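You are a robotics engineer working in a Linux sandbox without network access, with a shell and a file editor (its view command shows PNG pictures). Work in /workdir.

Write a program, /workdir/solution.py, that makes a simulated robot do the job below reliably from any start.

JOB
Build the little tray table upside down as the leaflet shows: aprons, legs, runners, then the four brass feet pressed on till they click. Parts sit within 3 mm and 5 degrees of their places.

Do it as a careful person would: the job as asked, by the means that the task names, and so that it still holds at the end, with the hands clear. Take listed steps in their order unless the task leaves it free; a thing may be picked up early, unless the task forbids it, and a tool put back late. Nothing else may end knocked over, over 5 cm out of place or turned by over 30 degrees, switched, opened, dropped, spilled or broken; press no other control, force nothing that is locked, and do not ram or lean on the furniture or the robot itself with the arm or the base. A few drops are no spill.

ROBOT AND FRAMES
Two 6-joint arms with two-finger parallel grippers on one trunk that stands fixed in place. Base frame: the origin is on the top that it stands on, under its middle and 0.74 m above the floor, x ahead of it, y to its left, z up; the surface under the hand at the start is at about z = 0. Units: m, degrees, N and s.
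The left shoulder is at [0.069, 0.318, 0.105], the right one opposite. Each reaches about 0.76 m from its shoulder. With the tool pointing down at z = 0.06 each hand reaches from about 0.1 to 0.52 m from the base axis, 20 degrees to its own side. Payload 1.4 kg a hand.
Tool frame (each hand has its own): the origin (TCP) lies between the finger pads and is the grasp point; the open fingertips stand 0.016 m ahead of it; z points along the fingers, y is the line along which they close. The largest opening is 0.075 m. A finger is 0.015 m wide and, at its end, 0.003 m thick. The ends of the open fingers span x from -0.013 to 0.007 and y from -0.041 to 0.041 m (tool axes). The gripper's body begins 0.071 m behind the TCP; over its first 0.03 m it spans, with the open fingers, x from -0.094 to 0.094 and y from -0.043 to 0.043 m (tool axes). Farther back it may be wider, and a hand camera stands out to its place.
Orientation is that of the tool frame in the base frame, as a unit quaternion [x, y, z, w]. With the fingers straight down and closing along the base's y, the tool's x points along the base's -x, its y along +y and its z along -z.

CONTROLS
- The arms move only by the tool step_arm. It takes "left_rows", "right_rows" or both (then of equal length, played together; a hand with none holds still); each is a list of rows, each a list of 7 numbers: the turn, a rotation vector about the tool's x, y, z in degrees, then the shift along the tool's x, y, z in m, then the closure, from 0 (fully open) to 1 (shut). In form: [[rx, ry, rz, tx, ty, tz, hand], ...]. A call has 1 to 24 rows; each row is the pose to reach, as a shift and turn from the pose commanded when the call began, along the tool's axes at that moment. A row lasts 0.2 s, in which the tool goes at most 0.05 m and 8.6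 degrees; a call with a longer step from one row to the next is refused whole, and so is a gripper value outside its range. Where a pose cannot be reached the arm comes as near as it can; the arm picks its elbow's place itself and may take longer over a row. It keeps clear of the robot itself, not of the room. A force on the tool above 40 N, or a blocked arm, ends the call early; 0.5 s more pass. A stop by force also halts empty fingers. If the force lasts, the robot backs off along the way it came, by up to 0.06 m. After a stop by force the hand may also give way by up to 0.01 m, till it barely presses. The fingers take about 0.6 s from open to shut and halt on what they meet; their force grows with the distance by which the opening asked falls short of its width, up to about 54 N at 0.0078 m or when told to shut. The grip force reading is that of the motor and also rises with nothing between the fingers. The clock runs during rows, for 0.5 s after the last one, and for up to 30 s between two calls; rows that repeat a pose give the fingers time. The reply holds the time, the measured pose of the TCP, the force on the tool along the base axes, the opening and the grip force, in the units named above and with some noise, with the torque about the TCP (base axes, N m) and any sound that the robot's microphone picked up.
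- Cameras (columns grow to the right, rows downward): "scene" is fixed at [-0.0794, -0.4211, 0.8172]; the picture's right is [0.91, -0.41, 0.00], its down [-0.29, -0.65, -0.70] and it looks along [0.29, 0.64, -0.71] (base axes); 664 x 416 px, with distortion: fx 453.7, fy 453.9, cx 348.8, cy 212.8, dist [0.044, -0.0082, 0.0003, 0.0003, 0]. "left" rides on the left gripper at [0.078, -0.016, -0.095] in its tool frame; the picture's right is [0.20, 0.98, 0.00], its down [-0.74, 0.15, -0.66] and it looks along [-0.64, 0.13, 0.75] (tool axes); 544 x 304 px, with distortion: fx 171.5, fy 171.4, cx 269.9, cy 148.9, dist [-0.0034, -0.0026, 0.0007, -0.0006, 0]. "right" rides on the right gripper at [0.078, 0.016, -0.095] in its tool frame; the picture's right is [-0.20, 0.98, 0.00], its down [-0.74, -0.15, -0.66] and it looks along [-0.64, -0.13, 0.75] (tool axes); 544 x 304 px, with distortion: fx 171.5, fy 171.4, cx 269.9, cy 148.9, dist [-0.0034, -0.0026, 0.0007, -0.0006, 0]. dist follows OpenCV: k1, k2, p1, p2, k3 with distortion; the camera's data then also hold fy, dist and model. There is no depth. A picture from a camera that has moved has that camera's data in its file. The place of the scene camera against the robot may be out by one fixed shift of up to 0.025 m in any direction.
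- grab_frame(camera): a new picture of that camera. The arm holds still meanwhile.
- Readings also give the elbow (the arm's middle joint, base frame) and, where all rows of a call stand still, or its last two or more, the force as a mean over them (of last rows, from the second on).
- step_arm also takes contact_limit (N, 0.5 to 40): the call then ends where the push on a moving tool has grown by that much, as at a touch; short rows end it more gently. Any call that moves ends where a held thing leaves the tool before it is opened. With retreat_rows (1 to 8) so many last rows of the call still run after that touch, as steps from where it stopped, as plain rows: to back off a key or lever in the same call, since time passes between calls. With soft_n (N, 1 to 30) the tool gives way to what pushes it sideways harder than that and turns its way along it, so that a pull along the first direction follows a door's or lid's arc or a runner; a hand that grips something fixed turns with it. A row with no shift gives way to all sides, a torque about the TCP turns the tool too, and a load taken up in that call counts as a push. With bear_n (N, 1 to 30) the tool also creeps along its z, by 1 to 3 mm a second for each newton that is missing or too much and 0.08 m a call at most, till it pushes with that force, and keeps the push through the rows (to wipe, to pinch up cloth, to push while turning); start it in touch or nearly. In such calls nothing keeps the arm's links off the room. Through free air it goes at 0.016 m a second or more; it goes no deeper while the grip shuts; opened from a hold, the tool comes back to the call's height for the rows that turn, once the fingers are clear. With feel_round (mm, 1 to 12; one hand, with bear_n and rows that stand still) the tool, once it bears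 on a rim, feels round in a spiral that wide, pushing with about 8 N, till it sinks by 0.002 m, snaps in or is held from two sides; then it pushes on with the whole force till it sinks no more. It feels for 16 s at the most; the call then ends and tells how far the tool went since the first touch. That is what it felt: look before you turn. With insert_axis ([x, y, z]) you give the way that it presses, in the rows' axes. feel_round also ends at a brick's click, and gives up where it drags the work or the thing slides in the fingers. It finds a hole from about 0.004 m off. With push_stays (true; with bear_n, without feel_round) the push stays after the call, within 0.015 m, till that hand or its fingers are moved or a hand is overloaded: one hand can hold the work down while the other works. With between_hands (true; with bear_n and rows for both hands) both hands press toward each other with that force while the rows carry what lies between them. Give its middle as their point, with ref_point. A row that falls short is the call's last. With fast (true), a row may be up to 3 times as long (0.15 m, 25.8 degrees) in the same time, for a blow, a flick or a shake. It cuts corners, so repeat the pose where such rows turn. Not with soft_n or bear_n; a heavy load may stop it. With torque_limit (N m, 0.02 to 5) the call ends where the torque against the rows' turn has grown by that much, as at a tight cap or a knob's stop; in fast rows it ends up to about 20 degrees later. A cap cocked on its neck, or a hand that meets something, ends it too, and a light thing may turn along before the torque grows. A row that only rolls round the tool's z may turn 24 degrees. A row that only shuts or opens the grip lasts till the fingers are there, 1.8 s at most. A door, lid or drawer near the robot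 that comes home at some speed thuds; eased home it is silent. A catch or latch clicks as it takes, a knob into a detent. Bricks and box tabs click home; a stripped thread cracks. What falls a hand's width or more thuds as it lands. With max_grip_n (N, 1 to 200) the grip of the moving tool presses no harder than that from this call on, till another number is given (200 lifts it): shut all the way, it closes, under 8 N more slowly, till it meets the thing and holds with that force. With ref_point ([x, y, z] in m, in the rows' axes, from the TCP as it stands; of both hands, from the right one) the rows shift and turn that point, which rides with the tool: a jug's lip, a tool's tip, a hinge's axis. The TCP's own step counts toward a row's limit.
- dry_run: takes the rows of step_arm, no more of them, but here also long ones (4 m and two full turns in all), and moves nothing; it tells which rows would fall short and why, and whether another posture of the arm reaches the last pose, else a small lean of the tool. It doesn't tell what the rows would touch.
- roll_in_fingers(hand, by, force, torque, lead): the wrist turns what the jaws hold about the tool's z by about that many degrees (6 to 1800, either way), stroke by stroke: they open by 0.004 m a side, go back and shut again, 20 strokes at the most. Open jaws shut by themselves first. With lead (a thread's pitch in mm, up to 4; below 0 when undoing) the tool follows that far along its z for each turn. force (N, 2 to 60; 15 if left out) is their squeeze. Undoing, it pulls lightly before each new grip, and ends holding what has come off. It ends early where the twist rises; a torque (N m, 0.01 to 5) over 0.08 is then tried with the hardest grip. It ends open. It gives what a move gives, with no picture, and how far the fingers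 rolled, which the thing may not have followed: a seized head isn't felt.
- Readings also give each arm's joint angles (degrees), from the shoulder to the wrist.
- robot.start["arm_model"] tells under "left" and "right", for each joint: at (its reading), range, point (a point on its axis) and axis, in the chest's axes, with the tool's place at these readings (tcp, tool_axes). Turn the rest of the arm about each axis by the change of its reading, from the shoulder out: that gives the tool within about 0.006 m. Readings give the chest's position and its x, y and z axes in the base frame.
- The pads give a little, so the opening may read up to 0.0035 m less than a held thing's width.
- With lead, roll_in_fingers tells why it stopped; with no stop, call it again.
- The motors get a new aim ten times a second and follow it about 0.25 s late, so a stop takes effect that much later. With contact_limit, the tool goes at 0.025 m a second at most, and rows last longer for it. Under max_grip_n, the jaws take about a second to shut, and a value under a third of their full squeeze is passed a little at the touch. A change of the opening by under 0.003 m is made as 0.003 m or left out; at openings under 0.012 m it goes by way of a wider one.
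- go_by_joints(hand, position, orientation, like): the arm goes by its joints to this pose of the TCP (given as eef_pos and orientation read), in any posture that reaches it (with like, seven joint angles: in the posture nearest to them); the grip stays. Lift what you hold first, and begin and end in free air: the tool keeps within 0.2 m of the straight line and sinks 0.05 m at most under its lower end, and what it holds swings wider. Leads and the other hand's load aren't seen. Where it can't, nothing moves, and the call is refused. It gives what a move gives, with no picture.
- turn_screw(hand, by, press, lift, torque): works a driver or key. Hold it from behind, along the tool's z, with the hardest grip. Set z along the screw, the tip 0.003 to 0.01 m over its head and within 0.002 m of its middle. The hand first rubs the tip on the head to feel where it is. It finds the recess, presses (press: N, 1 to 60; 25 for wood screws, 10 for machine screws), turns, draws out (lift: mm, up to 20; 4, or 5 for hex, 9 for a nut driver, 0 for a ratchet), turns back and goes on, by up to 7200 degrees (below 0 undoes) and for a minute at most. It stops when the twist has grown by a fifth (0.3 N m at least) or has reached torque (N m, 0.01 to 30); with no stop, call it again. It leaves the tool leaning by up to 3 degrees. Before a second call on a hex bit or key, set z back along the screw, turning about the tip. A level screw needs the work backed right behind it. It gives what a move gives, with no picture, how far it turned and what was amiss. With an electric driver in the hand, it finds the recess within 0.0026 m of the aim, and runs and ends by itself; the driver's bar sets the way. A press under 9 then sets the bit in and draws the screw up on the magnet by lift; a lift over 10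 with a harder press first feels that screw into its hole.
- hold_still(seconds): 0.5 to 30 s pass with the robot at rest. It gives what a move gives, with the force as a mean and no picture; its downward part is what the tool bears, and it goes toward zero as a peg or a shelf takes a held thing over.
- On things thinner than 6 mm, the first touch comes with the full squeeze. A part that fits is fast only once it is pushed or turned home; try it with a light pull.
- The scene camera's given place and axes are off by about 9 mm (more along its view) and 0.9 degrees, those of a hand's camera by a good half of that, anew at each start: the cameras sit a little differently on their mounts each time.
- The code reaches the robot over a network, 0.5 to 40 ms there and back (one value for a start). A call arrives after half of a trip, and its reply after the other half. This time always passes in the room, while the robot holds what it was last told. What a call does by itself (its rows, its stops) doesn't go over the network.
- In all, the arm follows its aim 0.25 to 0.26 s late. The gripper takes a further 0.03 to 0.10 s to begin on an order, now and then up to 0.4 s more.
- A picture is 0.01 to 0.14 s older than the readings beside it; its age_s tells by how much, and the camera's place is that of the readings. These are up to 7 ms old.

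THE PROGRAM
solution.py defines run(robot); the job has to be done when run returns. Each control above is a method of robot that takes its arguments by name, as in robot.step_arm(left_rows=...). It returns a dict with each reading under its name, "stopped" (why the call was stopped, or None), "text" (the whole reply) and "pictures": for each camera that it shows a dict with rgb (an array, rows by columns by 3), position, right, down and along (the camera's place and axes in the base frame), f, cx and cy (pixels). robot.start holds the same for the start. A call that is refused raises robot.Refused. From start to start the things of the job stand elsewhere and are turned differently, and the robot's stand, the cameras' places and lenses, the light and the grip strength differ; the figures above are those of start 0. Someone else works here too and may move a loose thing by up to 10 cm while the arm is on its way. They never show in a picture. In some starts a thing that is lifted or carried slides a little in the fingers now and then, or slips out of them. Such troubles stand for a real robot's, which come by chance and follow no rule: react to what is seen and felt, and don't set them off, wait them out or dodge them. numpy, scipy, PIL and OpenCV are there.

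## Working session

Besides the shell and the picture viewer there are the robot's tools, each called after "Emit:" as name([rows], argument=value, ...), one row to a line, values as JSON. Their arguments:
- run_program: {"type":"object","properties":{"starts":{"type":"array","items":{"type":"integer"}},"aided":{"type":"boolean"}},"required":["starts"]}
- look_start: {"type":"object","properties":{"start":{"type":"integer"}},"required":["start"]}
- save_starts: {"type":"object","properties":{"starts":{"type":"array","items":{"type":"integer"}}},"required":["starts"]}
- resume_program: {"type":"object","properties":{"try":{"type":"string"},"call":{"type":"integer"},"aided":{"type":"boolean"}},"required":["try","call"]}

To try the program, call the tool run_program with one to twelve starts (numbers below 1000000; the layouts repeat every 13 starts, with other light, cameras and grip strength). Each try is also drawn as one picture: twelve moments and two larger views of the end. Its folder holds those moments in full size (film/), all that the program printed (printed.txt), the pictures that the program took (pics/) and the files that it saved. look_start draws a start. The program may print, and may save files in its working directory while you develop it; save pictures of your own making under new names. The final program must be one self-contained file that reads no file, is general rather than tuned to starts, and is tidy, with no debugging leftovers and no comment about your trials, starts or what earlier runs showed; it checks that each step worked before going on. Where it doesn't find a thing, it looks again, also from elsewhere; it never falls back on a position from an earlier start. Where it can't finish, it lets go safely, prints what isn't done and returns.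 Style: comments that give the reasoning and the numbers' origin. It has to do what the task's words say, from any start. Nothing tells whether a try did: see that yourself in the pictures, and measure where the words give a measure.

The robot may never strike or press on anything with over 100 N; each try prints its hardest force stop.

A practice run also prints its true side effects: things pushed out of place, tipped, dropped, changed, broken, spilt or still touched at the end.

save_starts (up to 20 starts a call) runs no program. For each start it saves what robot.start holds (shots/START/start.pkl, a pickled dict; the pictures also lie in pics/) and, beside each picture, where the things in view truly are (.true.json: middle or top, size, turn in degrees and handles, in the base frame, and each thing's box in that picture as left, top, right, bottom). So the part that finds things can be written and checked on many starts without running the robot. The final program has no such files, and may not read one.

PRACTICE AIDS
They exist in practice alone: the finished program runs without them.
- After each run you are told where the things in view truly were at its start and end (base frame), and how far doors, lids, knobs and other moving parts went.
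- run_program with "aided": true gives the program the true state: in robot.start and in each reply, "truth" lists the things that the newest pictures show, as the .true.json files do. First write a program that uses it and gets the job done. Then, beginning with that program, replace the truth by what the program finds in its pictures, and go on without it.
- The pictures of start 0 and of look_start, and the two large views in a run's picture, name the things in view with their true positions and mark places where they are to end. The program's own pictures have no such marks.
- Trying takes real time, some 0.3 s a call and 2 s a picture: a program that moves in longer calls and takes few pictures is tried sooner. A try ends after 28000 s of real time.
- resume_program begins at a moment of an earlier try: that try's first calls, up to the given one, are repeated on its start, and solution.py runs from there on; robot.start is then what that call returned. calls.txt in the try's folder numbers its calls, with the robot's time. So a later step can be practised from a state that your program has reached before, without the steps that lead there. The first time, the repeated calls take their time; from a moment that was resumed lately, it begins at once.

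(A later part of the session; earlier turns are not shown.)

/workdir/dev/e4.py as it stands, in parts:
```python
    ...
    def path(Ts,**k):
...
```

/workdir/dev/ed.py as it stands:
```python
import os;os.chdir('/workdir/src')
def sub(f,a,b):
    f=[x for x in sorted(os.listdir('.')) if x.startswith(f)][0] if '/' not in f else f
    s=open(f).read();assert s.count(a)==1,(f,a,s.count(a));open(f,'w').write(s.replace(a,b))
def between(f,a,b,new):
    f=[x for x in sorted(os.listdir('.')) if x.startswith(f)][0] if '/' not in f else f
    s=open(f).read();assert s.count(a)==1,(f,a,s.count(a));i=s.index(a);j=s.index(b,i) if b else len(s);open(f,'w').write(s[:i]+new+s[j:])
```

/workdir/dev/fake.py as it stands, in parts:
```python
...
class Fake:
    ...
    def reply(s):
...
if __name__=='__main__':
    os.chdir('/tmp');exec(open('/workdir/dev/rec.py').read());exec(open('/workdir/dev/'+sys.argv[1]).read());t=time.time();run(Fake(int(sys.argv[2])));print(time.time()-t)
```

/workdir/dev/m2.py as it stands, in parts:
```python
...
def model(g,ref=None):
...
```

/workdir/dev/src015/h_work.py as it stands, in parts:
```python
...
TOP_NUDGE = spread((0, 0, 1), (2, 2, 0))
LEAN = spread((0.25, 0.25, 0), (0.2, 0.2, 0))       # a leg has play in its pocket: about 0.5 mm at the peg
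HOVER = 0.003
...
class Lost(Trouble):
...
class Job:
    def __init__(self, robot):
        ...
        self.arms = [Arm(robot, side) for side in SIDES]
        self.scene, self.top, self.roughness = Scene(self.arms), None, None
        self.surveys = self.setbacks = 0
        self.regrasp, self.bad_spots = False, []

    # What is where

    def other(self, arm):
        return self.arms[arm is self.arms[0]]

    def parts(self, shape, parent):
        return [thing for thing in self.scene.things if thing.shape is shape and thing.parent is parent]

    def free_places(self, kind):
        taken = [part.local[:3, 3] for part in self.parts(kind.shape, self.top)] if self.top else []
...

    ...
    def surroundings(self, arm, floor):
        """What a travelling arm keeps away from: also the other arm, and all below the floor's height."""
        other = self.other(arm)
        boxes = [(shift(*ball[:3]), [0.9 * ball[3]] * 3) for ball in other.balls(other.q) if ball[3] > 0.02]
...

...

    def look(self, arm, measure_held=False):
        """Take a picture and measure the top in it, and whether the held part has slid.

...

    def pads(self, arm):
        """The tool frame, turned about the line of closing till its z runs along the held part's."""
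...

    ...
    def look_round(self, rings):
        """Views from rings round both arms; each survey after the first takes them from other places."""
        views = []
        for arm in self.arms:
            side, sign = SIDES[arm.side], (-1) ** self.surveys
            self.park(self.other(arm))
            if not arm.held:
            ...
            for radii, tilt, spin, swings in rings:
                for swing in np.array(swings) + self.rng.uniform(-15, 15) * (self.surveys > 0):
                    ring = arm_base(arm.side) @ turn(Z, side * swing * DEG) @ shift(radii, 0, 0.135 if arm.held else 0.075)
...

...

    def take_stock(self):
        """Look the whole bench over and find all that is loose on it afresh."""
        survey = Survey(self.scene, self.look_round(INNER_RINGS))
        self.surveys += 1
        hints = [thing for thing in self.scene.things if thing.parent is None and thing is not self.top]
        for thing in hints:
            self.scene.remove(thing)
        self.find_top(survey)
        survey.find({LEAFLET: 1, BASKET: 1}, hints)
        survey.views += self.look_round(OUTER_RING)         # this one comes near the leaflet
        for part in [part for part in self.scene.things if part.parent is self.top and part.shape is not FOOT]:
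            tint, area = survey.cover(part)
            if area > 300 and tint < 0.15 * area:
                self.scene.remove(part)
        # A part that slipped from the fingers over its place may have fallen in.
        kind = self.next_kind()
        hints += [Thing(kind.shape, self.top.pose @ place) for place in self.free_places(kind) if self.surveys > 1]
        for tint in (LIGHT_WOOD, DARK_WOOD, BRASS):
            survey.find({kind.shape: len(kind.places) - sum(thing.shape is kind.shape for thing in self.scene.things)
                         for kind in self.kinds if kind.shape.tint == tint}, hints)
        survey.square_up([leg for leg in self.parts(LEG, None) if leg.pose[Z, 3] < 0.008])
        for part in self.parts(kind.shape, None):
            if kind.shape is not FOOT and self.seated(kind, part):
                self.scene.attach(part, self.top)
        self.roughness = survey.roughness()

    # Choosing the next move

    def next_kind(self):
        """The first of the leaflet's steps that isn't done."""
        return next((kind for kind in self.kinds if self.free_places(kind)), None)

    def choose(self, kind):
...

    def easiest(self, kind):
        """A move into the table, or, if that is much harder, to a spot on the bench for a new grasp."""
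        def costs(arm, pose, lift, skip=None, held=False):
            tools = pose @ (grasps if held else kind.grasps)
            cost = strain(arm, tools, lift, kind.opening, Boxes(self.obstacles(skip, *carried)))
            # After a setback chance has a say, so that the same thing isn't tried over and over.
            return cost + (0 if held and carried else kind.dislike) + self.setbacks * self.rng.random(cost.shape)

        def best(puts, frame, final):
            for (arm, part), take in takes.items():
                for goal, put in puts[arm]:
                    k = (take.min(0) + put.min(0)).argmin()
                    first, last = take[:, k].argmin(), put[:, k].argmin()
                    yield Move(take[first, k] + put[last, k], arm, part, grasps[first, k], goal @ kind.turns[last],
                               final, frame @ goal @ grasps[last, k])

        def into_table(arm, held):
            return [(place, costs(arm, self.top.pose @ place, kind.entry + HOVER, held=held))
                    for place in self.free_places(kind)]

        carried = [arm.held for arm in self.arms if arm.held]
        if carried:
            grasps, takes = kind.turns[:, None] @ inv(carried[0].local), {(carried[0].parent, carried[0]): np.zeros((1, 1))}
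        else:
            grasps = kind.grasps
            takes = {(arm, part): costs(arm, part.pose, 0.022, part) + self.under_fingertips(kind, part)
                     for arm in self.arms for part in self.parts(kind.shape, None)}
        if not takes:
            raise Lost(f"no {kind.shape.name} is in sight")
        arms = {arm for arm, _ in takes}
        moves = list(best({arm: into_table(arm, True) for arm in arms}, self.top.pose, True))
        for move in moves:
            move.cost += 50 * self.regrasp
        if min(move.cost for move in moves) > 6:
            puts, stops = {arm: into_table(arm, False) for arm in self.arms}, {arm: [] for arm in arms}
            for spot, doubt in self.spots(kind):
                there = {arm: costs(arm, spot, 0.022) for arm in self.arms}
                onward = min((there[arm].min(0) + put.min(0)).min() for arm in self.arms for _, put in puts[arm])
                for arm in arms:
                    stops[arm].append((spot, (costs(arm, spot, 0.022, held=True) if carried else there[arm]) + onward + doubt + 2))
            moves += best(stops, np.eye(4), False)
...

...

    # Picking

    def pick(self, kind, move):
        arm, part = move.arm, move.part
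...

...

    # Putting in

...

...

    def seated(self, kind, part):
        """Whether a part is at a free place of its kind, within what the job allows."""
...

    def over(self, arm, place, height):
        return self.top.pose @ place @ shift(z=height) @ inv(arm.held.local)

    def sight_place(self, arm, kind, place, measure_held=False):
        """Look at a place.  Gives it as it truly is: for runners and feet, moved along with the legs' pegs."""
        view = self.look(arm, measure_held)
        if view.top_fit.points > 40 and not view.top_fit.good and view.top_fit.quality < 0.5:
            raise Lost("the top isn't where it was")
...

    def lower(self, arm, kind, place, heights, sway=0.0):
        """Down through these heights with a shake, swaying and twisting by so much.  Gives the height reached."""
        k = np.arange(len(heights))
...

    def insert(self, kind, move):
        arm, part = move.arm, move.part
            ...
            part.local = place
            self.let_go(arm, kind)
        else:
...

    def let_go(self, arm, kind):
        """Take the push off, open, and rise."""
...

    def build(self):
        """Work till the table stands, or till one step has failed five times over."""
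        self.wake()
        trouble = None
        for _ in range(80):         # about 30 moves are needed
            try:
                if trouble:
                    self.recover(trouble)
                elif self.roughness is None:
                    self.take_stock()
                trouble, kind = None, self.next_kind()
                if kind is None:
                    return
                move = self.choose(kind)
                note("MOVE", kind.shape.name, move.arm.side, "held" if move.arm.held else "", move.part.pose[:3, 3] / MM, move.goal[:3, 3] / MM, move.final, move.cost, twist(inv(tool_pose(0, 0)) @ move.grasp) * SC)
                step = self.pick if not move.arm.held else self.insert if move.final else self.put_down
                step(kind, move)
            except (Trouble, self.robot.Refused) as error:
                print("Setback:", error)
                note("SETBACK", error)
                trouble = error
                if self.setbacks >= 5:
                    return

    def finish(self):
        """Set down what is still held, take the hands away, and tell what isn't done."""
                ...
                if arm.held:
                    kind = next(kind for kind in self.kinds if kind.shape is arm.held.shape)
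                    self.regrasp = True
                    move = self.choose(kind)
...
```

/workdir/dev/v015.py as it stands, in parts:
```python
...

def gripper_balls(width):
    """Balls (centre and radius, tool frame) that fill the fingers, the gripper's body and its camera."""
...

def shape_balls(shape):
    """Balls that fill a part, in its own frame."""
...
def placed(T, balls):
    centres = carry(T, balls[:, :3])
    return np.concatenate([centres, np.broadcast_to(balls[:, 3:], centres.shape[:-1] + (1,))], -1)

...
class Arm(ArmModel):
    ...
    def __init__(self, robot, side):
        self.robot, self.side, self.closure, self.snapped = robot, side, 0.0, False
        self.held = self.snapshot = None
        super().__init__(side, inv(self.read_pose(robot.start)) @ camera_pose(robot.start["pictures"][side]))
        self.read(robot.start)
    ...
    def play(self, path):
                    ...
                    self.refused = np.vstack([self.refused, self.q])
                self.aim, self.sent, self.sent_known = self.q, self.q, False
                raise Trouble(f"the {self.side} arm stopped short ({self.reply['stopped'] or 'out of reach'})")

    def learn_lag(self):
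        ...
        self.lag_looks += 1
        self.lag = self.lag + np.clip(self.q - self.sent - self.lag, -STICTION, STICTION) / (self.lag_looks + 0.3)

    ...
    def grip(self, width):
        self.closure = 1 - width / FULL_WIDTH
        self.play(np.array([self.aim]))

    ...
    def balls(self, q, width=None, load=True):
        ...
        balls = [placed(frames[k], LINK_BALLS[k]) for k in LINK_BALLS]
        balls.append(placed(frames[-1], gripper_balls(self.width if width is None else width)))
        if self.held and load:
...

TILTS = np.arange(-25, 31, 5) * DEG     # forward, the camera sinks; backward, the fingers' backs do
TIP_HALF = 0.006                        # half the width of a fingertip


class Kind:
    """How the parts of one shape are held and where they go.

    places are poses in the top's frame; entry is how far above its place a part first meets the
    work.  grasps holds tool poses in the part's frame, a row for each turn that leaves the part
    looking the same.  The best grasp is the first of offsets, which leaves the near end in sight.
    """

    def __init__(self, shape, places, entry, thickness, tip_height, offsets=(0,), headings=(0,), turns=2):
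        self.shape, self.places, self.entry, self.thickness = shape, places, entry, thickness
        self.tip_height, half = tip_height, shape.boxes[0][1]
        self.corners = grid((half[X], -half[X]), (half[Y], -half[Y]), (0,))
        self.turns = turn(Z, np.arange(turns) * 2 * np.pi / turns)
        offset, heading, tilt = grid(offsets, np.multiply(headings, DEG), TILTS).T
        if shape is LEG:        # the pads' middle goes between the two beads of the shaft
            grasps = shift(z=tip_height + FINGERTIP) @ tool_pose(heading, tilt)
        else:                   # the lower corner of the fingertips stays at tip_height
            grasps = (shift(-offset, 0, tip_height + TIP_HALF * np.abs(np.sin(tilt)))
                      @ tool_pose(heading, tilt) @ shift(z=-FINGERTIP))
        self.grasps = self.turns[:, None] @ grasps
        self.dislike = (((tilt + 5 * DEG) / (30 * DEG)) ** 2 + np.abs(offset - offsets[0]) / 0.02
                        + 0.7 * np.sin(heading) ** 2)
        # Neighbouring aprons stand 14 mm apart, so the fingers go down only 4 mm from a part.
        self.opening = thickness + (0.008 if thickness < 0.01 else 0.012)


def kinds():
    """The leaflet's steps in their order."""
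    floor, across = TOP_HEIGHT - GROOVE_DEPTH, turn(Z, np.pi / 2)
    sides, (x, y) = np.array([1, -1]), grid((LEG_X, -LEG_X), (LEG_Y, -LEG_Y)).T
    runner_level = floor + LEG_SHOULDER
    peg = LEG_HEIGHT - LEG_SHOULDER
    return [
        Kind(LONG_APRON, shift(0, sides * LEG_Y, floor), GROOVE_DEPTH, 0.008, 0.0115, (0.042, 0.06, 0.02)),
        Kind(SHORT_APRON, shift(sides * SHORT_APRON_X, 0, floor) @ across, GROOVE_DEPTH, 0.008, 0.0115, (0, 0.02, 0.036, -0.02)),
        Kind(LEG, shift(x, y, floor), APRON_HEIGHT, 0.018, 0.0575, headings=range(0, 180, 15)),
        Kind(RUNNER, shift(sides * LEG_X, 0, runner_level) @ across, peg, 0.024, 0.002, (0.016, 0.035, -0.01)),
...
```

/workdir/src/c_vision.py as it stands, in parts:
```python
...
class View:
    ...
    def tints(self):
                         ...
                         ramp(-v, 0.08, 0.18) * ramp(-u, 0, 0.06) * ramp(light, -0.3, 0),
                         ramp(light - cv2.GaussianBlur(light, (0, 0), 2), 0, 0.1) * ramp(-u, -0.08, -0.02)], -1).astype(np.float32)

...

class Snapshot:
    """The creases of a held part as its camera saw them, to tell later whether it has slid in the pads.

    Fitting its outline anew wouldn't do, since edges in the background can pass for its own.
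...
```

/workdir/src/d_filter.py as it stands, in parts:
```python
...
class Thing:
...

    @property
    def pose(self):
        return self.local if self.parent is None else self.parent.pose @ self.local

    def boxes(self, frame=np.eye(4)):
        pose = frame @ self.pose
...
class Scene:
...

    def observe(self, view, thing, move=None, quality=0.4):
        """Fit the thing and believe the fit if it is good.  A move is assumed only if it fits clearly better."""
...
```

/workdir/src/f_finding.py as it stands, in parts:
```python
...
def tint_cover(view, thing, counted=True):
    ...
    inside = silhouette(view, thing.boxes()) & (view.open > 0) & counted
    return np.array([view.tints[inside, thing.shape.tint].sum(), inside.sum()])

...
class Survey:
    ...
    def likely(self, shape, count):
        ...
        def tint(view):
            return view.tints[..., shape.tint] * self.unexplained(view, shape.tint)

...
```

```bash
cd /workdir/dev && cat > /tmp/e2.py <<'E'
import sys;sys.path.insert(0,'/workdir/dev')
from ed import *
# ---- vision
between('c','''

class Snapshot:''',None,'')
sub('c','''ramp(-u, -0.08, -0.02)], -1).astype(np.float32)''','''ramp(-u, -0.08, -0.02)], -1).astype(np.float16)''')
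sub('f','''view.tints[inside, thing.shape.tint].sum(), inside.sum()''','''view.tints[inside, thing.shape.tint].sum(dtype=float), inside.sum()''')
sub('f','''            return view.tints[..., shape.tint] * self.unexplained(view, shape.tint)''','''            return np.float32(view.tints[..., shape.tint] * self.unexplained(view, shape.tint))''')
# ---- filter
between('d','''    def observe(self''',None,'''    def observe(self, view, thing, move=None, quality=0.4, only_moves=False):
        """Fit the thing and believe the fit if it is good.  A move is assumed only if it fits clearly better."""
        fit = still = self.fit(view, thing)
        if move is not None and fit.merit < 0.85:
            moved = self.fit(view, thing, move)
            if moved.merit > fit.merit + 0.1:
                fit = moved
        fit.good = fit.quality >= quality and fit.surprise < 6
        if fit.good and not (only_moves and fit is still):
            self.believe(fit)
        return fit
''')
# ---- motion
between('e','def gripper_balls','def shape_balls','''def gripper_balls():
    """Balls (centre and radius, tool frame) that fill the gripper's body, its camera and the shut fingers."""
    body = [(x, y, -85, 22) for x in (-72, -45, -15) for y in (-24, 0, 24)]
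    body += [(x, y, -93, 22) for x in (15, 45, 74) for y in (-21, 21)]
    body += [(-44, 0, -130, 50), (20, 0, -130, 35), (80, 0, -118, 40)]
    fingers = []
    for z in (14.4, 8, 1, -7, -16, -27, -40, -56):
        radius = np.interp(z, (-48, -12, 16), (12, 4, 1.5))
        front, back = 6 - radius, np.interp(z, (-69, 16), (-83, -6)) + radius
        for x in np.linspace(front, back, 2 + int((front - back) / max(7, 2.5 * radius))):
            fingers += [(x, side * radius, z, radius) for side in (1, -1)]
    for_each_width = np.outer([0] * len(body) + [0.5, -0.5] * (len(fingers) // 2), (0, 1, 0, 0))
    return np.array(body + fingers) * MM, for_each_width


GRIPPER_BALLS, GRIPPER_OPENING = gripper_balls()


''')
sub('e','''    centres = carry(T, balls[:, :3])
    return np.concatenate([centres, np.broadcast_to(balls[:, 3:], centres.shape[:-1] + (1,))], -1)''','''    centres = carry(T, balls[..., :3])
    return np.concatenate([centres, np.broadcast_to(balls[..., 3:], centres.shape[:-1] + (1,))], -1)''')
sub('e','''        balls.append(placed(frames[-1], gripper_balls(self.width if width is None else width)))''','''        opening = np.multiply.outer(self.width if width is None else width, GRIPPER_OPENING)
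        balls.append(placed(frames[-1], GRIPPER_BALLS + opening))''')
sub('e','''        self.held = self.snapshot = None
''','''        self.held = self.other = None
''')
sub('e','''                self.aim, self.sent, self.sent_known = self.q, self.q, False
''','''                # A stop resets the commanded poses of both arms.
                self.aim = self.sent = self.q
                self.sent_known = self.other.sent_known = False
''')
sub('e','''        self.lag = self.lag + np.clip(self.q - self.sent - self.lag, -STICTION, STICTION) / (self.lag_looks + 0.3)''','''        self.lag = self.lag + np.clip(self.q - self.sent - self.lag, -3 * STICTION, 3 * STICTION) / (self.lag_looks + 0.3)''')
sub('e','''        self.play(np.array([self.aim]))''','''        self.play(np.array([self.sent + self.lag]))''')
# ---- plan
between('g','TILTS =',None,'''TILTS = np.arange(-25, 31, 5) * DEG     # forward, the camera sinks; backward, the fingers' backs do
TIP_HALF = 0.006                        # half the width of a fingertip


class Kind:
    """How the parts of one shape are held and where they go.

    places are poses in the top's frame; entry is how far above its place a part first meets the
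    work.  grasps holds tool poses in the part's frame, a row for each turn that leaves the part
    looking the same.  The best grasp is the first of offsets, which leaves the near end in sight,
    and the first of holds: the fingertips' height on the part and their gap to it while open.
    """

    def __init__(self, shape, places, entry, thickness, holds, offsets=(0,), headings=(0,), turns=2):
        self.shape, self.places, self.entry, self.thickness = shape, places, entry, thickness
        half = shape.boxes[0][1]
        self.corners = grid((half[X], -half[X]), (half[Y], -half[Y]), (0,))
        self.turns = turn(Z, np.arange(turns) * 2 * np.pi / turns)
        hold, offset, heading, tilt = grid(range(len(holds)), offsets, np.multiply(headings, DEG), TILTS).T
        height, gap = np.array(holds)[hold.astype(int)].T * MM
        if shape is LEG:        # the pads' middle goes between the two beads of the shaft
            grasps = shift(z=height + FINGERTIP) @ tool_pose(heading, tilt)
        else:                   # the lower corner of the fingertips stays at that height
            grasps = (shift(-offset, 0, height + TIP_HALF * np.abs(np.sin(tilt)))
                      @ tool_pose(heading, tilt) @ shift(z=-FINGERTIP))
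        self.grasps, self.openings = self.turns[:, None] @ grasps, thickness + 2 * gap
        self.dislike = (((tilt + 5 * DEG) / (30 * DEG)) ** 2 + np.abs(offset - offsets[0]) / 0.02
                        + 0.7 * np.sin(heading) ** 2 + 2 * hold)


def kinds():
    """The leaflet's steps in their order."""
    floor, across = TOP_HEIGHT - GROOVE_DEPTH, turn(Z, np.pi / 2)
    sides, (x, y) = np.array([1, -1]), grid((LEG_X, -LEG_X), (LEG_Y, -LEG_Y)).T
    runner_level, peg = floor + LEG_SHOULDER, LEG_HEIGHT - LEG_SHOULDER
    # Aprons stand only 14 mm apart in the top, and the rack's ribs reach 10 mm up their sides.
    apron_holds = [(12.5, 4), (17, 4)]
    return [
        Kind(LONG_APRON, shift(0, sides * LEG_Y, floor), GROOVE_DEPTH, 0.008, apron_holds, (0.042, 0.06, 0.02)),
        Kind(SHORT_APRON, shift(sides * SHORT_APRON_X, 0, floor) @ across, GROOVE_DEPTH, 0.008, apron_holds,
             (0, 0.02, 0.036, -0.02)),
        Kind(LEG, shift(x, y, floor), APRON_HEIGHT, 0.018, [(57.5, 6)], headings=range(0, 180, 15)),
        Kind(RUNNER, shift(sides * LEG_X, 0, runner_level) @ across, peg, 0.024, [(2, 6), (6, 3.5)],
             (0.016, 0.035, -0.01, 0.055, -0.035)),
        Kind(FOOT, shift(x, y, runner_level + RUNNER_HEIGHT), peg - RUNNER_HEIGHT, 0.018, [(2.5, 6), (4, 2.5)], turns=24)]


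def strain(arm, tools, lift, widths, obstacles):
    """The cost of working at these tool poses and lift above them: endless if out of reach or blocked."""
    both = np.stack([tools, shift(z=lift) @ tools])
    room, cost = arm.room(both).min(0), np.full(tools.shape[:-2], np.inf)
    reached = np.argwhere(room > 0)
    for first in range(0, len(reached), 48):        # in lots, to spare memory
        lot = tuple(reached[first:first + 48].T)
        aims = solve(arm.base(), both[(slice(None), *lot)]) - arm.errors[arm.OFFSET]
        balls = arm.balls(aims, np.broadcast_to(widths, cost.shape)[lot], load=False)
        balls[..., 3] *= np.where(balls[..., 3] > 0.02, 1.2, 1)      # the bulk is less well known than the tips
        gaps = clearance(obstacles.near(balls, 0.015), balls).min(1)
        cost[lot] = np.where(gaps > 0, 3 * np.exp(-np.abs(gaps) / 0.003), np.inf).sum(0) + 3 * np.exp(-room[lot] / (3 * DEG))
    return cost


class Move:
    """Which arm takes which part with which grasp, and where to: a place in the top, or a spot on the bench."""

    def __init__(self, cost, arm, part, grasp, opening, goal, final, last_tool):
        self.cost, self.arm, self.part, self.grasp, self.opening = cost, arm, part, grasp, opening
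        self.goal, self.final = goal, final
        self.tools = [last_tool] if arm.held else [part.pose @ grasp, last_tool]
''')
# ---- work
sub('h','''LEAN = spread''','''SLIDE = spread((0, 2.5, 0), (1.5, 0, 3))            # a part in the pads: mostly down, and about the line of closing
LEAN = spread''')
sub('h','''        self.scene, self.top, self.roughness = Scene(self.arms), None, None
        self.surveys = self.setbacks = 0
        self.regrasp, self.bad_spots = False, []
''','''        self.arms[0].other, self.arms[1].other = self.arms[::-1]
        self.scene, self.top = Scene(self.arms), None
        self.surveys = self.setbacks = 0
        self.stale, self.regrasp = True, False      # whether a new survey is due, and a new grasp
        self.failures = np.zeros((0, 4, 4))         # poses of the tool at which a step has failed
''')
sub('h','''    def other(self, arm):
        return self.arms[arm is self.arms[0]]

''','''    @property
    def held(self):
        return self.arms[0].held or self.arms[1].held

''')
s=open('h_work.py').read().replace('self.park(self.other(arm))','self.park(arm.other)').replace('other = self.other(arm)','other = arm.other').replace('kind.opening','kind.openings[0]');open('h_work.py','w').write(s)
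between('h','    def look(self, arm','    def pads(','''    def look(self, arm, measure_held=False, may_slide=True):
        """Take a picture and measure the top in it, and whether the held part has slid.

        The held part always looks the same, so measuring it again and again would only pile up
        the errors of its model.
        """
        view = self.view(arm)
        view.mask_gripper()
        self.scene.begin(view)
        view.top_fit = self.scene.observe(view, self.top, TOP_NUDGE, quality=0.55)
        if arm.held:
            into = adjoint(inv(arm.held.local) @ self.pads(arm))
            fit = self.scene.observe(view, arm.held, into @ SLIDE @ into.T if may_slide else None, only_moves=not measure_held)
            note("SLID", fit.change * SC, fit.quality) if fit.good and np.any(fit.extra) else None
        return view

''')
between('h','    def take_stock(','    # Choosing the next move','''    def take_stock(self):
        """Look the whole bench over and find all that is loose on it afresh."""
        def lacking(kind):
            return len(kind.places) - sum(thing.shape is kind.shape for thing in self.scene.things)

        survey = Survey(self.scene, self.look_round(INNER_RINGS))
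        hints = [thing for thing in self.scene.things if thing.parent is None and thing is not self.top]
        for thing in hints:
            self.scene.remove(thing)
        self.find_top(survey)
        survey.find({LEAFLET: 1, BASKET: 1}, hints)
        survey.views += self.look_round(OUTER_RING)         # this one comes near the leaflet
        survey.find({LEG_TRAY: 1, APRON_TRAY: 1}, hints)
        # A part that slipped from the fingers over its place may have fallen in.
        kind = self.next_kind()
        hints += [Thing(kind.shape, self.top.pose @ place) for place in self.free_places(kind) if self.setbacks]
        # Glare hides colours, so a fitted part counts as knocked out only if it turns up elsewhere.
        faint = [part for part in self.scene.things if part.parent is self.top and part.shape is not FOOT
                 and np.divide(*survey.cover(part)) < 0.15]
        for tint in PART_TINTS:
            survey.find({kind.shape: lacking(kind) + sum(part.shape is kind.shape for part in faint)
                         for kind in self.kinds if kind.shape.tint == tint}, hints)
        for part in faint:
            if lacking(self.kind_of(part)) < 0:
                self.scene.remove(part)
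        survey.square_up([leg for leg in self.parts(LEG, None) if leg.pose[Z, 3] < 0.008])
        for part in self.parts(kind.shape, None):
            if kind.shape is not FOOT and self.seat(kind, part) is not None:
                self.scene.attach(part, self.top)
        self.stale = False

''')
sub('h','''    def free_places(self, kind):''','''    def kind_of(self, part):
        return next(kind for kind in self.kinds if kind.shape is part.shape)

    def free_places(self, kind):''')
sub('h','''        views = []
        for arm in self.arms:
            side, sign = SIDES[arm.side], (-1) ** self.surveys''','''        views = []
        self.surveys += rings is INNER_RINGS
        for arm in self.arms:
            side, sign = SIDES[arm.side], -(-1) ** self.surveys * (1 if rings is INNER_RINGS else -1)''')
sub('h','''self.rng.uniform(-15, 15) * (self.surveys > 0)''','''self.rng.uniform(-15, 15) * (self.surveys > 1)''')
between('h','    def easiest(','    # Picking','''    def easiest(self, kind):
        """A move into the table, or, if that is much harder, to a spot on the bench for a new grasp."""
        def costs(arm, pose, lift, skip=None, held=False):
            tools, widths = (pose @ grasps, kind.openings[0]) if held else (pose @ kind.grasps, kind.openings)
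            cost = strain(arm, tools, lift, widths, Boxes(self.obstacles(skip, self.held)))
            # What has failed once isn't tried again in much the same way: within 1 cm and 20 degrees.
            apart = np.abs((tools[..., None, :3, :] - self.failures[:, :3]) / (0.3, 0.3, 0.3, 0.01)).max((-1, -2))
            return cost + (0 if held and self.held else kind.dislike) + 4 * (apart < 1).sum(-1)

        def best(puts, frame, final):
            for (arm, part), take in takes.items():
                for goal, put in puts[arm]:
                    k = (take.min(0) + put.min(0)).argmin()
                    first, last = take[:, k].argmin(), put[:, k].argmin()
                    yield Move(take[first, k] + put[last, k], arm, part, grasps[first, k], kind.openings[k],
                               goal @ kind.turns[last], final, frame @ goal @ grasps[last, k])

        def into_table(arm, held):
            return [(place, costs(arm, self.top.pose @ place, kind.entry + HOVER, held=held))
                    for place in self.free_places(kind)]

        if self.held:
            grasps, takes = kind.turns[:, None] @ inv(self.held.local), {(self.held.parent, self.held): np.zeros((1, 1))}
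        else:
            # A foot that stands on a peg without having clicked comes first.
            loose = self.parts(kind.shape, None)
            loose = [part for part in loose if self.seat(kind, part) is not None] or loose
            grasps, takes = kind.grasps, {(arm, part): costs(arm, part.pose, 0.022, part) for arm in self.arms for part in loose}
        if not takes:
            raise Lost(f"no {kind.shape.name} is in sight")
        arms = {arm for arm, _ in takes}
        moves = list(best({arm: into_table(arm, bool(self.held)) for arm in arms}, self.top.pose, True))
        for move in moves:
            move.cost += 50 * self.regrasp
        if min(move.cost for move in moves) > 8:
            puts, stops = {arm: into_table(arm, False) for arm in self.arms}, {arm: [] for arm in arms}
            for spot in self.spots(kind):
                there = {arm: costs(arm, spot, 0.022) for arm in self.arms}
                onward = min((there[arm].min(0) + put.min(0)).min() for arm in self.arms for _, put in puts[arm])
                for arm in arms:
                    stops[arm].append((spot, (costs(arm, spot, 0.022, held=True) if self.held else there[arm]) + onward + 2))
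            moves += best(stops, np.eye(4), False)
        return min(moves, key=lambda move: move.cost)

    def spots(self, kind, count=16):
        """Clear spots between the arms, on the bench or in a tray."""
        x, y, yaw = grid(np.arange(0.1, 0.4, 0.02), np.arange(-0.2, 0.21, 0.04), (0, 90 * DEG)).T
        poses = shift(x, y) @ turn(Z, yaw)
        poses[:, Z, 3] = self.scene.ground(poses)
        gaps = clearance(Boxes(self.obstacles(self.held)[1:]), placed(poses, shape_balls(kind.shape))).min(0)
        order = np.argsort(np.hypot(x - 0.15, y) - 4 * np.minimum(gaps, 0.03))
        return poses[order][(gaps[order] > 0.01) & (poses[order, Z, 3] < TOP_HEIGHT)][:count]

''')
between('h','    def pick(self','    # Putting in','''    def approach(self, arm, part, grasp, height):
        """Measure a part from aside and from above, and line the tool up at that height over a grasp."""
        self.park(arm.other)
        self.scene.filter.loosen(part, spread((0, 0, 0.7), (2, 2, 1.5)))
        self.check(self.look_from_aside(arm, part, part.pose @ grasp), part)
        self.travel(arm, arm.joints_for(arm.leaning(shift(z=0.08 if part.shape is LEG else 0.05) @ part.pose @ grasp)))
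        for _ in range(3):
            arm.go(arm.leaning(shift(z=height) @ part.pose @ grasp), settle=True)
            self.check(self.look(arm), part)
            arm.learn_lag()
            miss = (arm.pose - arm.leaning(shift(z=height) @ part.pose @ grasp))[:2, 3]
            note("over part", miss / MM)
            if norm(miss) < 0.003:
                break

    def pick(self, kind, move):
        arm, part = move.arm, move.part
        arm.grip(move.opening)
        self.approach(arm, part, move.grasp, 0.032)
        for _ in range(2):
            arm.go(part.pose @ move.grasp, settle=True)
            self.scene.observe(self.look(arm), part, NUDGE, quality=0.3)
            miss = (arm.pose - part.pose @ move.grasp)[:3, 3]
            note("at part", miss / MM)
            if miss[Z] > 0.004:
                raise Trouble(f"something is in the fingers' way at a {kind.shape.name}")
            arm.learn_lag()
            if norm(miss) < 0.0012:
                break
        self.close_on(arm, kind, part, move.grasp)
        self.rise(arm, 0.04)
        self.look(arm, measure_held=True, may_slide=part.shape is not FOOT)

    def close_on(self, arm, kind, part, grasp):
        """The pads centre the part and square it up; a round one keeps its turn."""
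        self.scene.attach(part, arm)        # from the first touch on it goes along with the hand
        arm.held, self.regrasp = part, False
        arm.grip(0)
        if abs(arm.width - kind.thickness + 0.001) > 0.003:     # the pads give by about 1 mm
            self.let_go(arm, kind, None)
            raise Lost(f"the fingers missed a {kind.shape.name}")
        pads, kept = self.pads(arm), np.diag([0, 1, part.shape in (LEG, FOOT), 1, 0, 1])
        into = adjoint(inv(part.local) @ pads)
        part.local = pads @ delta(kept @ twist(inv(pads) @ part.local @ grasp @ pads)) @ inv(grasp @ pads)
        self.scene.attach(part, arm, into @ kept @ np.linalg.inv(into),
                          into @ spread((0.4, 0.15, 0.45), (0.3, 0.4, 0.3)) @ into.T)

''')
between('h','    def seated(self','    def over(self','''    def seat(self, kind, part):
        """The free place at which a part sits within what the job allows, if there is one."""
        for place, like in itertools.product(self.free_places(kind), kind.turns):
            corners = self.corner_offsets(kind, part, place @ like)
            change = twist(self.offset(part, place @ like))
            # A foot stands up to 3 mm higher till it is pressed.
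            if norm(change[:3]) < 8 * DEG and norm(change[3:5]) < 0.003 and np.abs(corners[:, Z]).max() < 0.0045:
                return place
        return None

''')
between('h','    def sight_place(','        if view.top_fit.points','''    def sight_place(self, arm, kind, place, **how):
        """Look at a place.  Gives it as it truly is: for runners and feet, moved along with the legs' pegs."""
        view = self.look(arm, **how)
''')
between('h','    def insert(self','    def build(self','''    def work_in(self, arm, kind, goal):
        """Line the held part up by sight and ease it down.  Gives the place as it was last seen.

        If it sticks, it is tried on a widening spiral, and turned either way by its play.
        """
        part, foot = arm.held, kind.shape is FOOT
        self.travel(arm, arm.joints_for(arm.leaning(self.over(arm, goal, kind.entry + 0.025))))
        # Little of a held foot shows, and that mirrors all round it: only if it sticks is a slide believed.
        place = self.sight_place(arm, kind, goal, measure_held=kind.shape.tint == LIGHT_WOOD, may_slide=not foot)
        level = kind.entry
        for attempt, play in enumerate((0, 0, 1, -1, 0, 1, -1, 2, -2, 0)):
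            radius, may_slide = 0.0009 * np.sqrt(max(attempt - 1, 0)), not foot or attempt > 1
            aside = (shift(radius * np.cos(2.4 * attempt), radius * np.sin(2.4 * attempt))
                     @ turn(Z, play * 0.0006 / kind.corners[0, X]))
            for _ in range(3):
                arm.go(self.over(arm, place @ aside, level + HOVER), settle=True)
                place = self.sight_place(arm, kind, goal, may_slide=may_slide)
                arm.learn_lag()
                note("seen", attempt, twist(self.offset(part, place @ aside)) * SC)
                if norm(self.corner_offsets(kind, part, place @ aside)[:, :2]).max() < 0.0012:
                    break
            heights = np.linspace(level + HOVER, level - 0.005, 12)
            if self.shake_through(arm, kind, place @ aside, heights, 0.0007 * (attempt > 0)) < level - 0.002:
                self.shake_through(arm, kind, place, np.linspace(level - 0.005, 0 if foot else -0.004, 6 + int(level / 0.003)))
            self.look(arm, may_slide=may_slide)
            corners = self.corner_offsets(kind, part, place)
            height, astray = corners[:, Z].max(), norm(corners[:, :2].mean(0))
            note("down", twist(self.offset(part, place)) * SC, height / MM)
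            # A foot stands up to 2.5 mm high on its peg, and over 5 mm on the peg's edge.
            if height < (0.004 if foot else 0.0035) and astray < 0.0025 + 0.0003 * attempt:
                return place
            level = GROOVE_DEPTH if kind.shape is LEG and height < 0.02 else kind.entry
            self.shake_through(arm, kind, place, np.linspace(min(height, level), level + HOVER, 6))
        raise Trouble(f"a {kind.shape.name} won't go in")

    def insert(self, kind, move):
        arm, part = move.arm, move.part
        self.park(arm.other)
        arm.snapped = False
        place = self.work_in(arm, kind, move.goal)
        if kind.shape is FOOT:
            # Once pressed it may stick fast enough to lift the leg, so it is let go whatever happens.
            self.press_home(arm, part, place, self.over(arm, place, -0.001))
            self.let_go(arm, kind, None)
        else:
            self.let_go(arm, kind, None)
            self.check(self.look_from_aside(arm, part, move.tools[-1]), part, spread(2, 3))
            note("released", twist(self.offset(part, place)) * SC, self.seat(kind, part) is not None)
        self.tick_off(arm, kind, part, place)

    def press_foot(self, kind, move):
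        """A foot that stands on its peg but hasn't clicked is pressed home with the shut fingertips."""
        arm, part, place = move.arm, move.part, self.seat(kind, move.part)
        touch = shift(z=FOOT_HEIGHT - (move.grasp @ shift(z=FINGERTIP))[Z, 3]) @ move.grasp
        arm.grip(0.003)
        arm.snapped = False
        self.approach(arm, part, touch, 0.008)
        arm.go(part.pose @ touch, 0.002)
        self.press_home(arm, part, place, part.pose @ touch)
        arm.glide([arm.q])
        self.rise(arm, 0.03)
        self.tick_off(arm, kind, part, place)

    def press_home(self, arm, part, place, tool):
        """Press a foot ever harder till it clicks; that takes 12 to 26 N, and the robot stops at 40.

        The legs stand loose and tip over at 1 cm, so the aim is moved against any lean.
        """
        point, aside = (self.top.pose @ place)[:3, 3], np.zeros(2)
        for newtons in (10, 14, 18, 22, 26, 30, 33):
            with contextlib.suppress(Trouble):
                arm.press(shift(*aside) @ tool, point, newtons)
            lean = (carry(arm.pose @ inv(tool), point[None])[0] - point)[:2]
            note("press", newtons, lean / MM, (arm.pose - tool)[Z, 3] / MM, arm.reply[arm.side + "_ft_force"], arm.snapped)
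            if arm.snapped or norm(lean) > 0.005:
                break
            aside -= 0.7 * lean

    def tick_off(self, arm, kind, part, place):
        """Count a part as fitted if it is seen to be seated or, for a foot, was heard to click."""
        if not (arm.snapped if kind.shape is FOOT else self.seat(kind, part) is not None):
            raise Trouble(f"a {kind.shape.name} isn't seated")
        self.scene.attach(part, self.top)
        if kind.shape is FOOT:
            part.local = place
        self.setbacks = 0

    def put_down(self, kind, move):
        arm, part = move.arm, move.part
        self.park(arm.other)
        self.travel(arm, arm.joints_for(arm.leaning(shift(z=0.04) @ move.goal @ inv(part.local))))
        self.look(arm, may_slide=part.shape is not FOOT)
        for height, stride in ((0.006, 0.005), (-0.003, 0.002)):
            arm.go(shift(z=height) @ move.goal @ inv(part.local), stride, settle=height < 0)
            note("put", twist(inv(move.goal) @ part.pose) * SC)
            if (part.pose - move.goal)[Z, 3] > max(height, 0) + 0.006:
                raise Trouble("something is in the way on the bench")
        self.let_go(arm, kind, None)

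    def let_go(self, arm, kind, parent):
        """Take the push off, open, and rise."""
        self.scene.attach(arm.held, parent, cov=spread(0.7, 0.7))
        arm.held = None
        arm.glide([arm.q])
        arm.grip(kind.openings[0])
        self.rise(arm, 0.065 if kind.shape is LEG else 0.03)

    # The whole of it

    def recover(self, trouble):
        """Get the hands clear.  What is still held gets a new grasp, unless it is the top that was missed."""
        self.setbacks += 1
        self.stale = True
        for arm in self.arms:
            if arm.held and arm.width < 0.004:
                self.scene.attach(arm.held, None)
                arm.held = None
            if arm.pose[Z, 3] < 0.2:
                self.rise(arm, 0.05)
        self.regrasp = bool(self.held) and not isinstance(trouble, Lost)
        if self.held and not self.regrasp:
            self.find_top(Survey(self.scene, self.look_round(INNER_RINGS)))

    def step(self, kind):
        move = self.choose(kind)
        note("MOVE", kind.shape.name, move.arm.side, "held" if move.arm.held else "", move.part.pose[:3, 3] / MM, move.goal[:3, 3] / MM, move.final, move.cost, twist(inv(tool_pose(0, 0)) @ move.grasp) * SC, move.opening / MM)
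        try:
            if self.held:
                (self.insert if move.final else self.put_down)(kind, move)
            else:
                (self.pick if self.seat(kind, move.part) is None else self.press_foot)(kind, move)
        except Trouble as trouble:
            if not isinstance(trouble, Lost):
                self.failures = np.concatenate([self.failures, move.tools[:1]])
            raise

''')
between('h','    def build(self','    def finish(self','''    def build(self):
        """Work till the table stands, or till one step has failed five times over."""
        self.wake()
        trouble = None
        for _ in range(80):         # about 30 moves are needed
            try:
                if trouble:
                    self.recover(trouble)
                trouble = None
                if self.stale and not self.held:
                    self.take_stock()
                if self.next_kind() is None:
                    return
                self.step(self.next_kind())
            except (Trouble, self.robot.Refused) as error:
                print("Setback:", error)
                note("SETBACK", error)
                trouble = error
                if self.setbacks >= 5:
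                    return

''')
sub('h','''                    kind = next(kind for kind in self.kinds if kind.shape is arm.held.shape)
''','''                    kind = self.kind_of(arm.held)
''')
sub('h','''    def lower(self, arm, kind, place, heights, sway=0.0):
        """Down through these heights''','''    def shake_through(self, arm, kind, place, heights, sway=0.0):
        """Go through these heights''')
s=open('h_work.py').read().replace('self.let_go(arm, kind, None)','self.let_go(arm, kind)').replace('def let_go(self, arm, kind, parent)','def let_go(self, arm, kind)').replace('attach(arm.held, parent, cov','attach(arm.held, None, cov');open('h_work.py','w').write(s)
E
python3 /tmp/e2.py && cd .. && grep -n "roughness\|snapshot\|seated\|tip_height\|bad_spots\|self.other(" src/*
```

```text
src/h_work.py:462:        """Count a part as fitted if it is seen to be seated or, for a foot, was heard to click."""
src/h_work.py:464:            raise Trouble(f"a {kind.shape.name} isn't seated")
```

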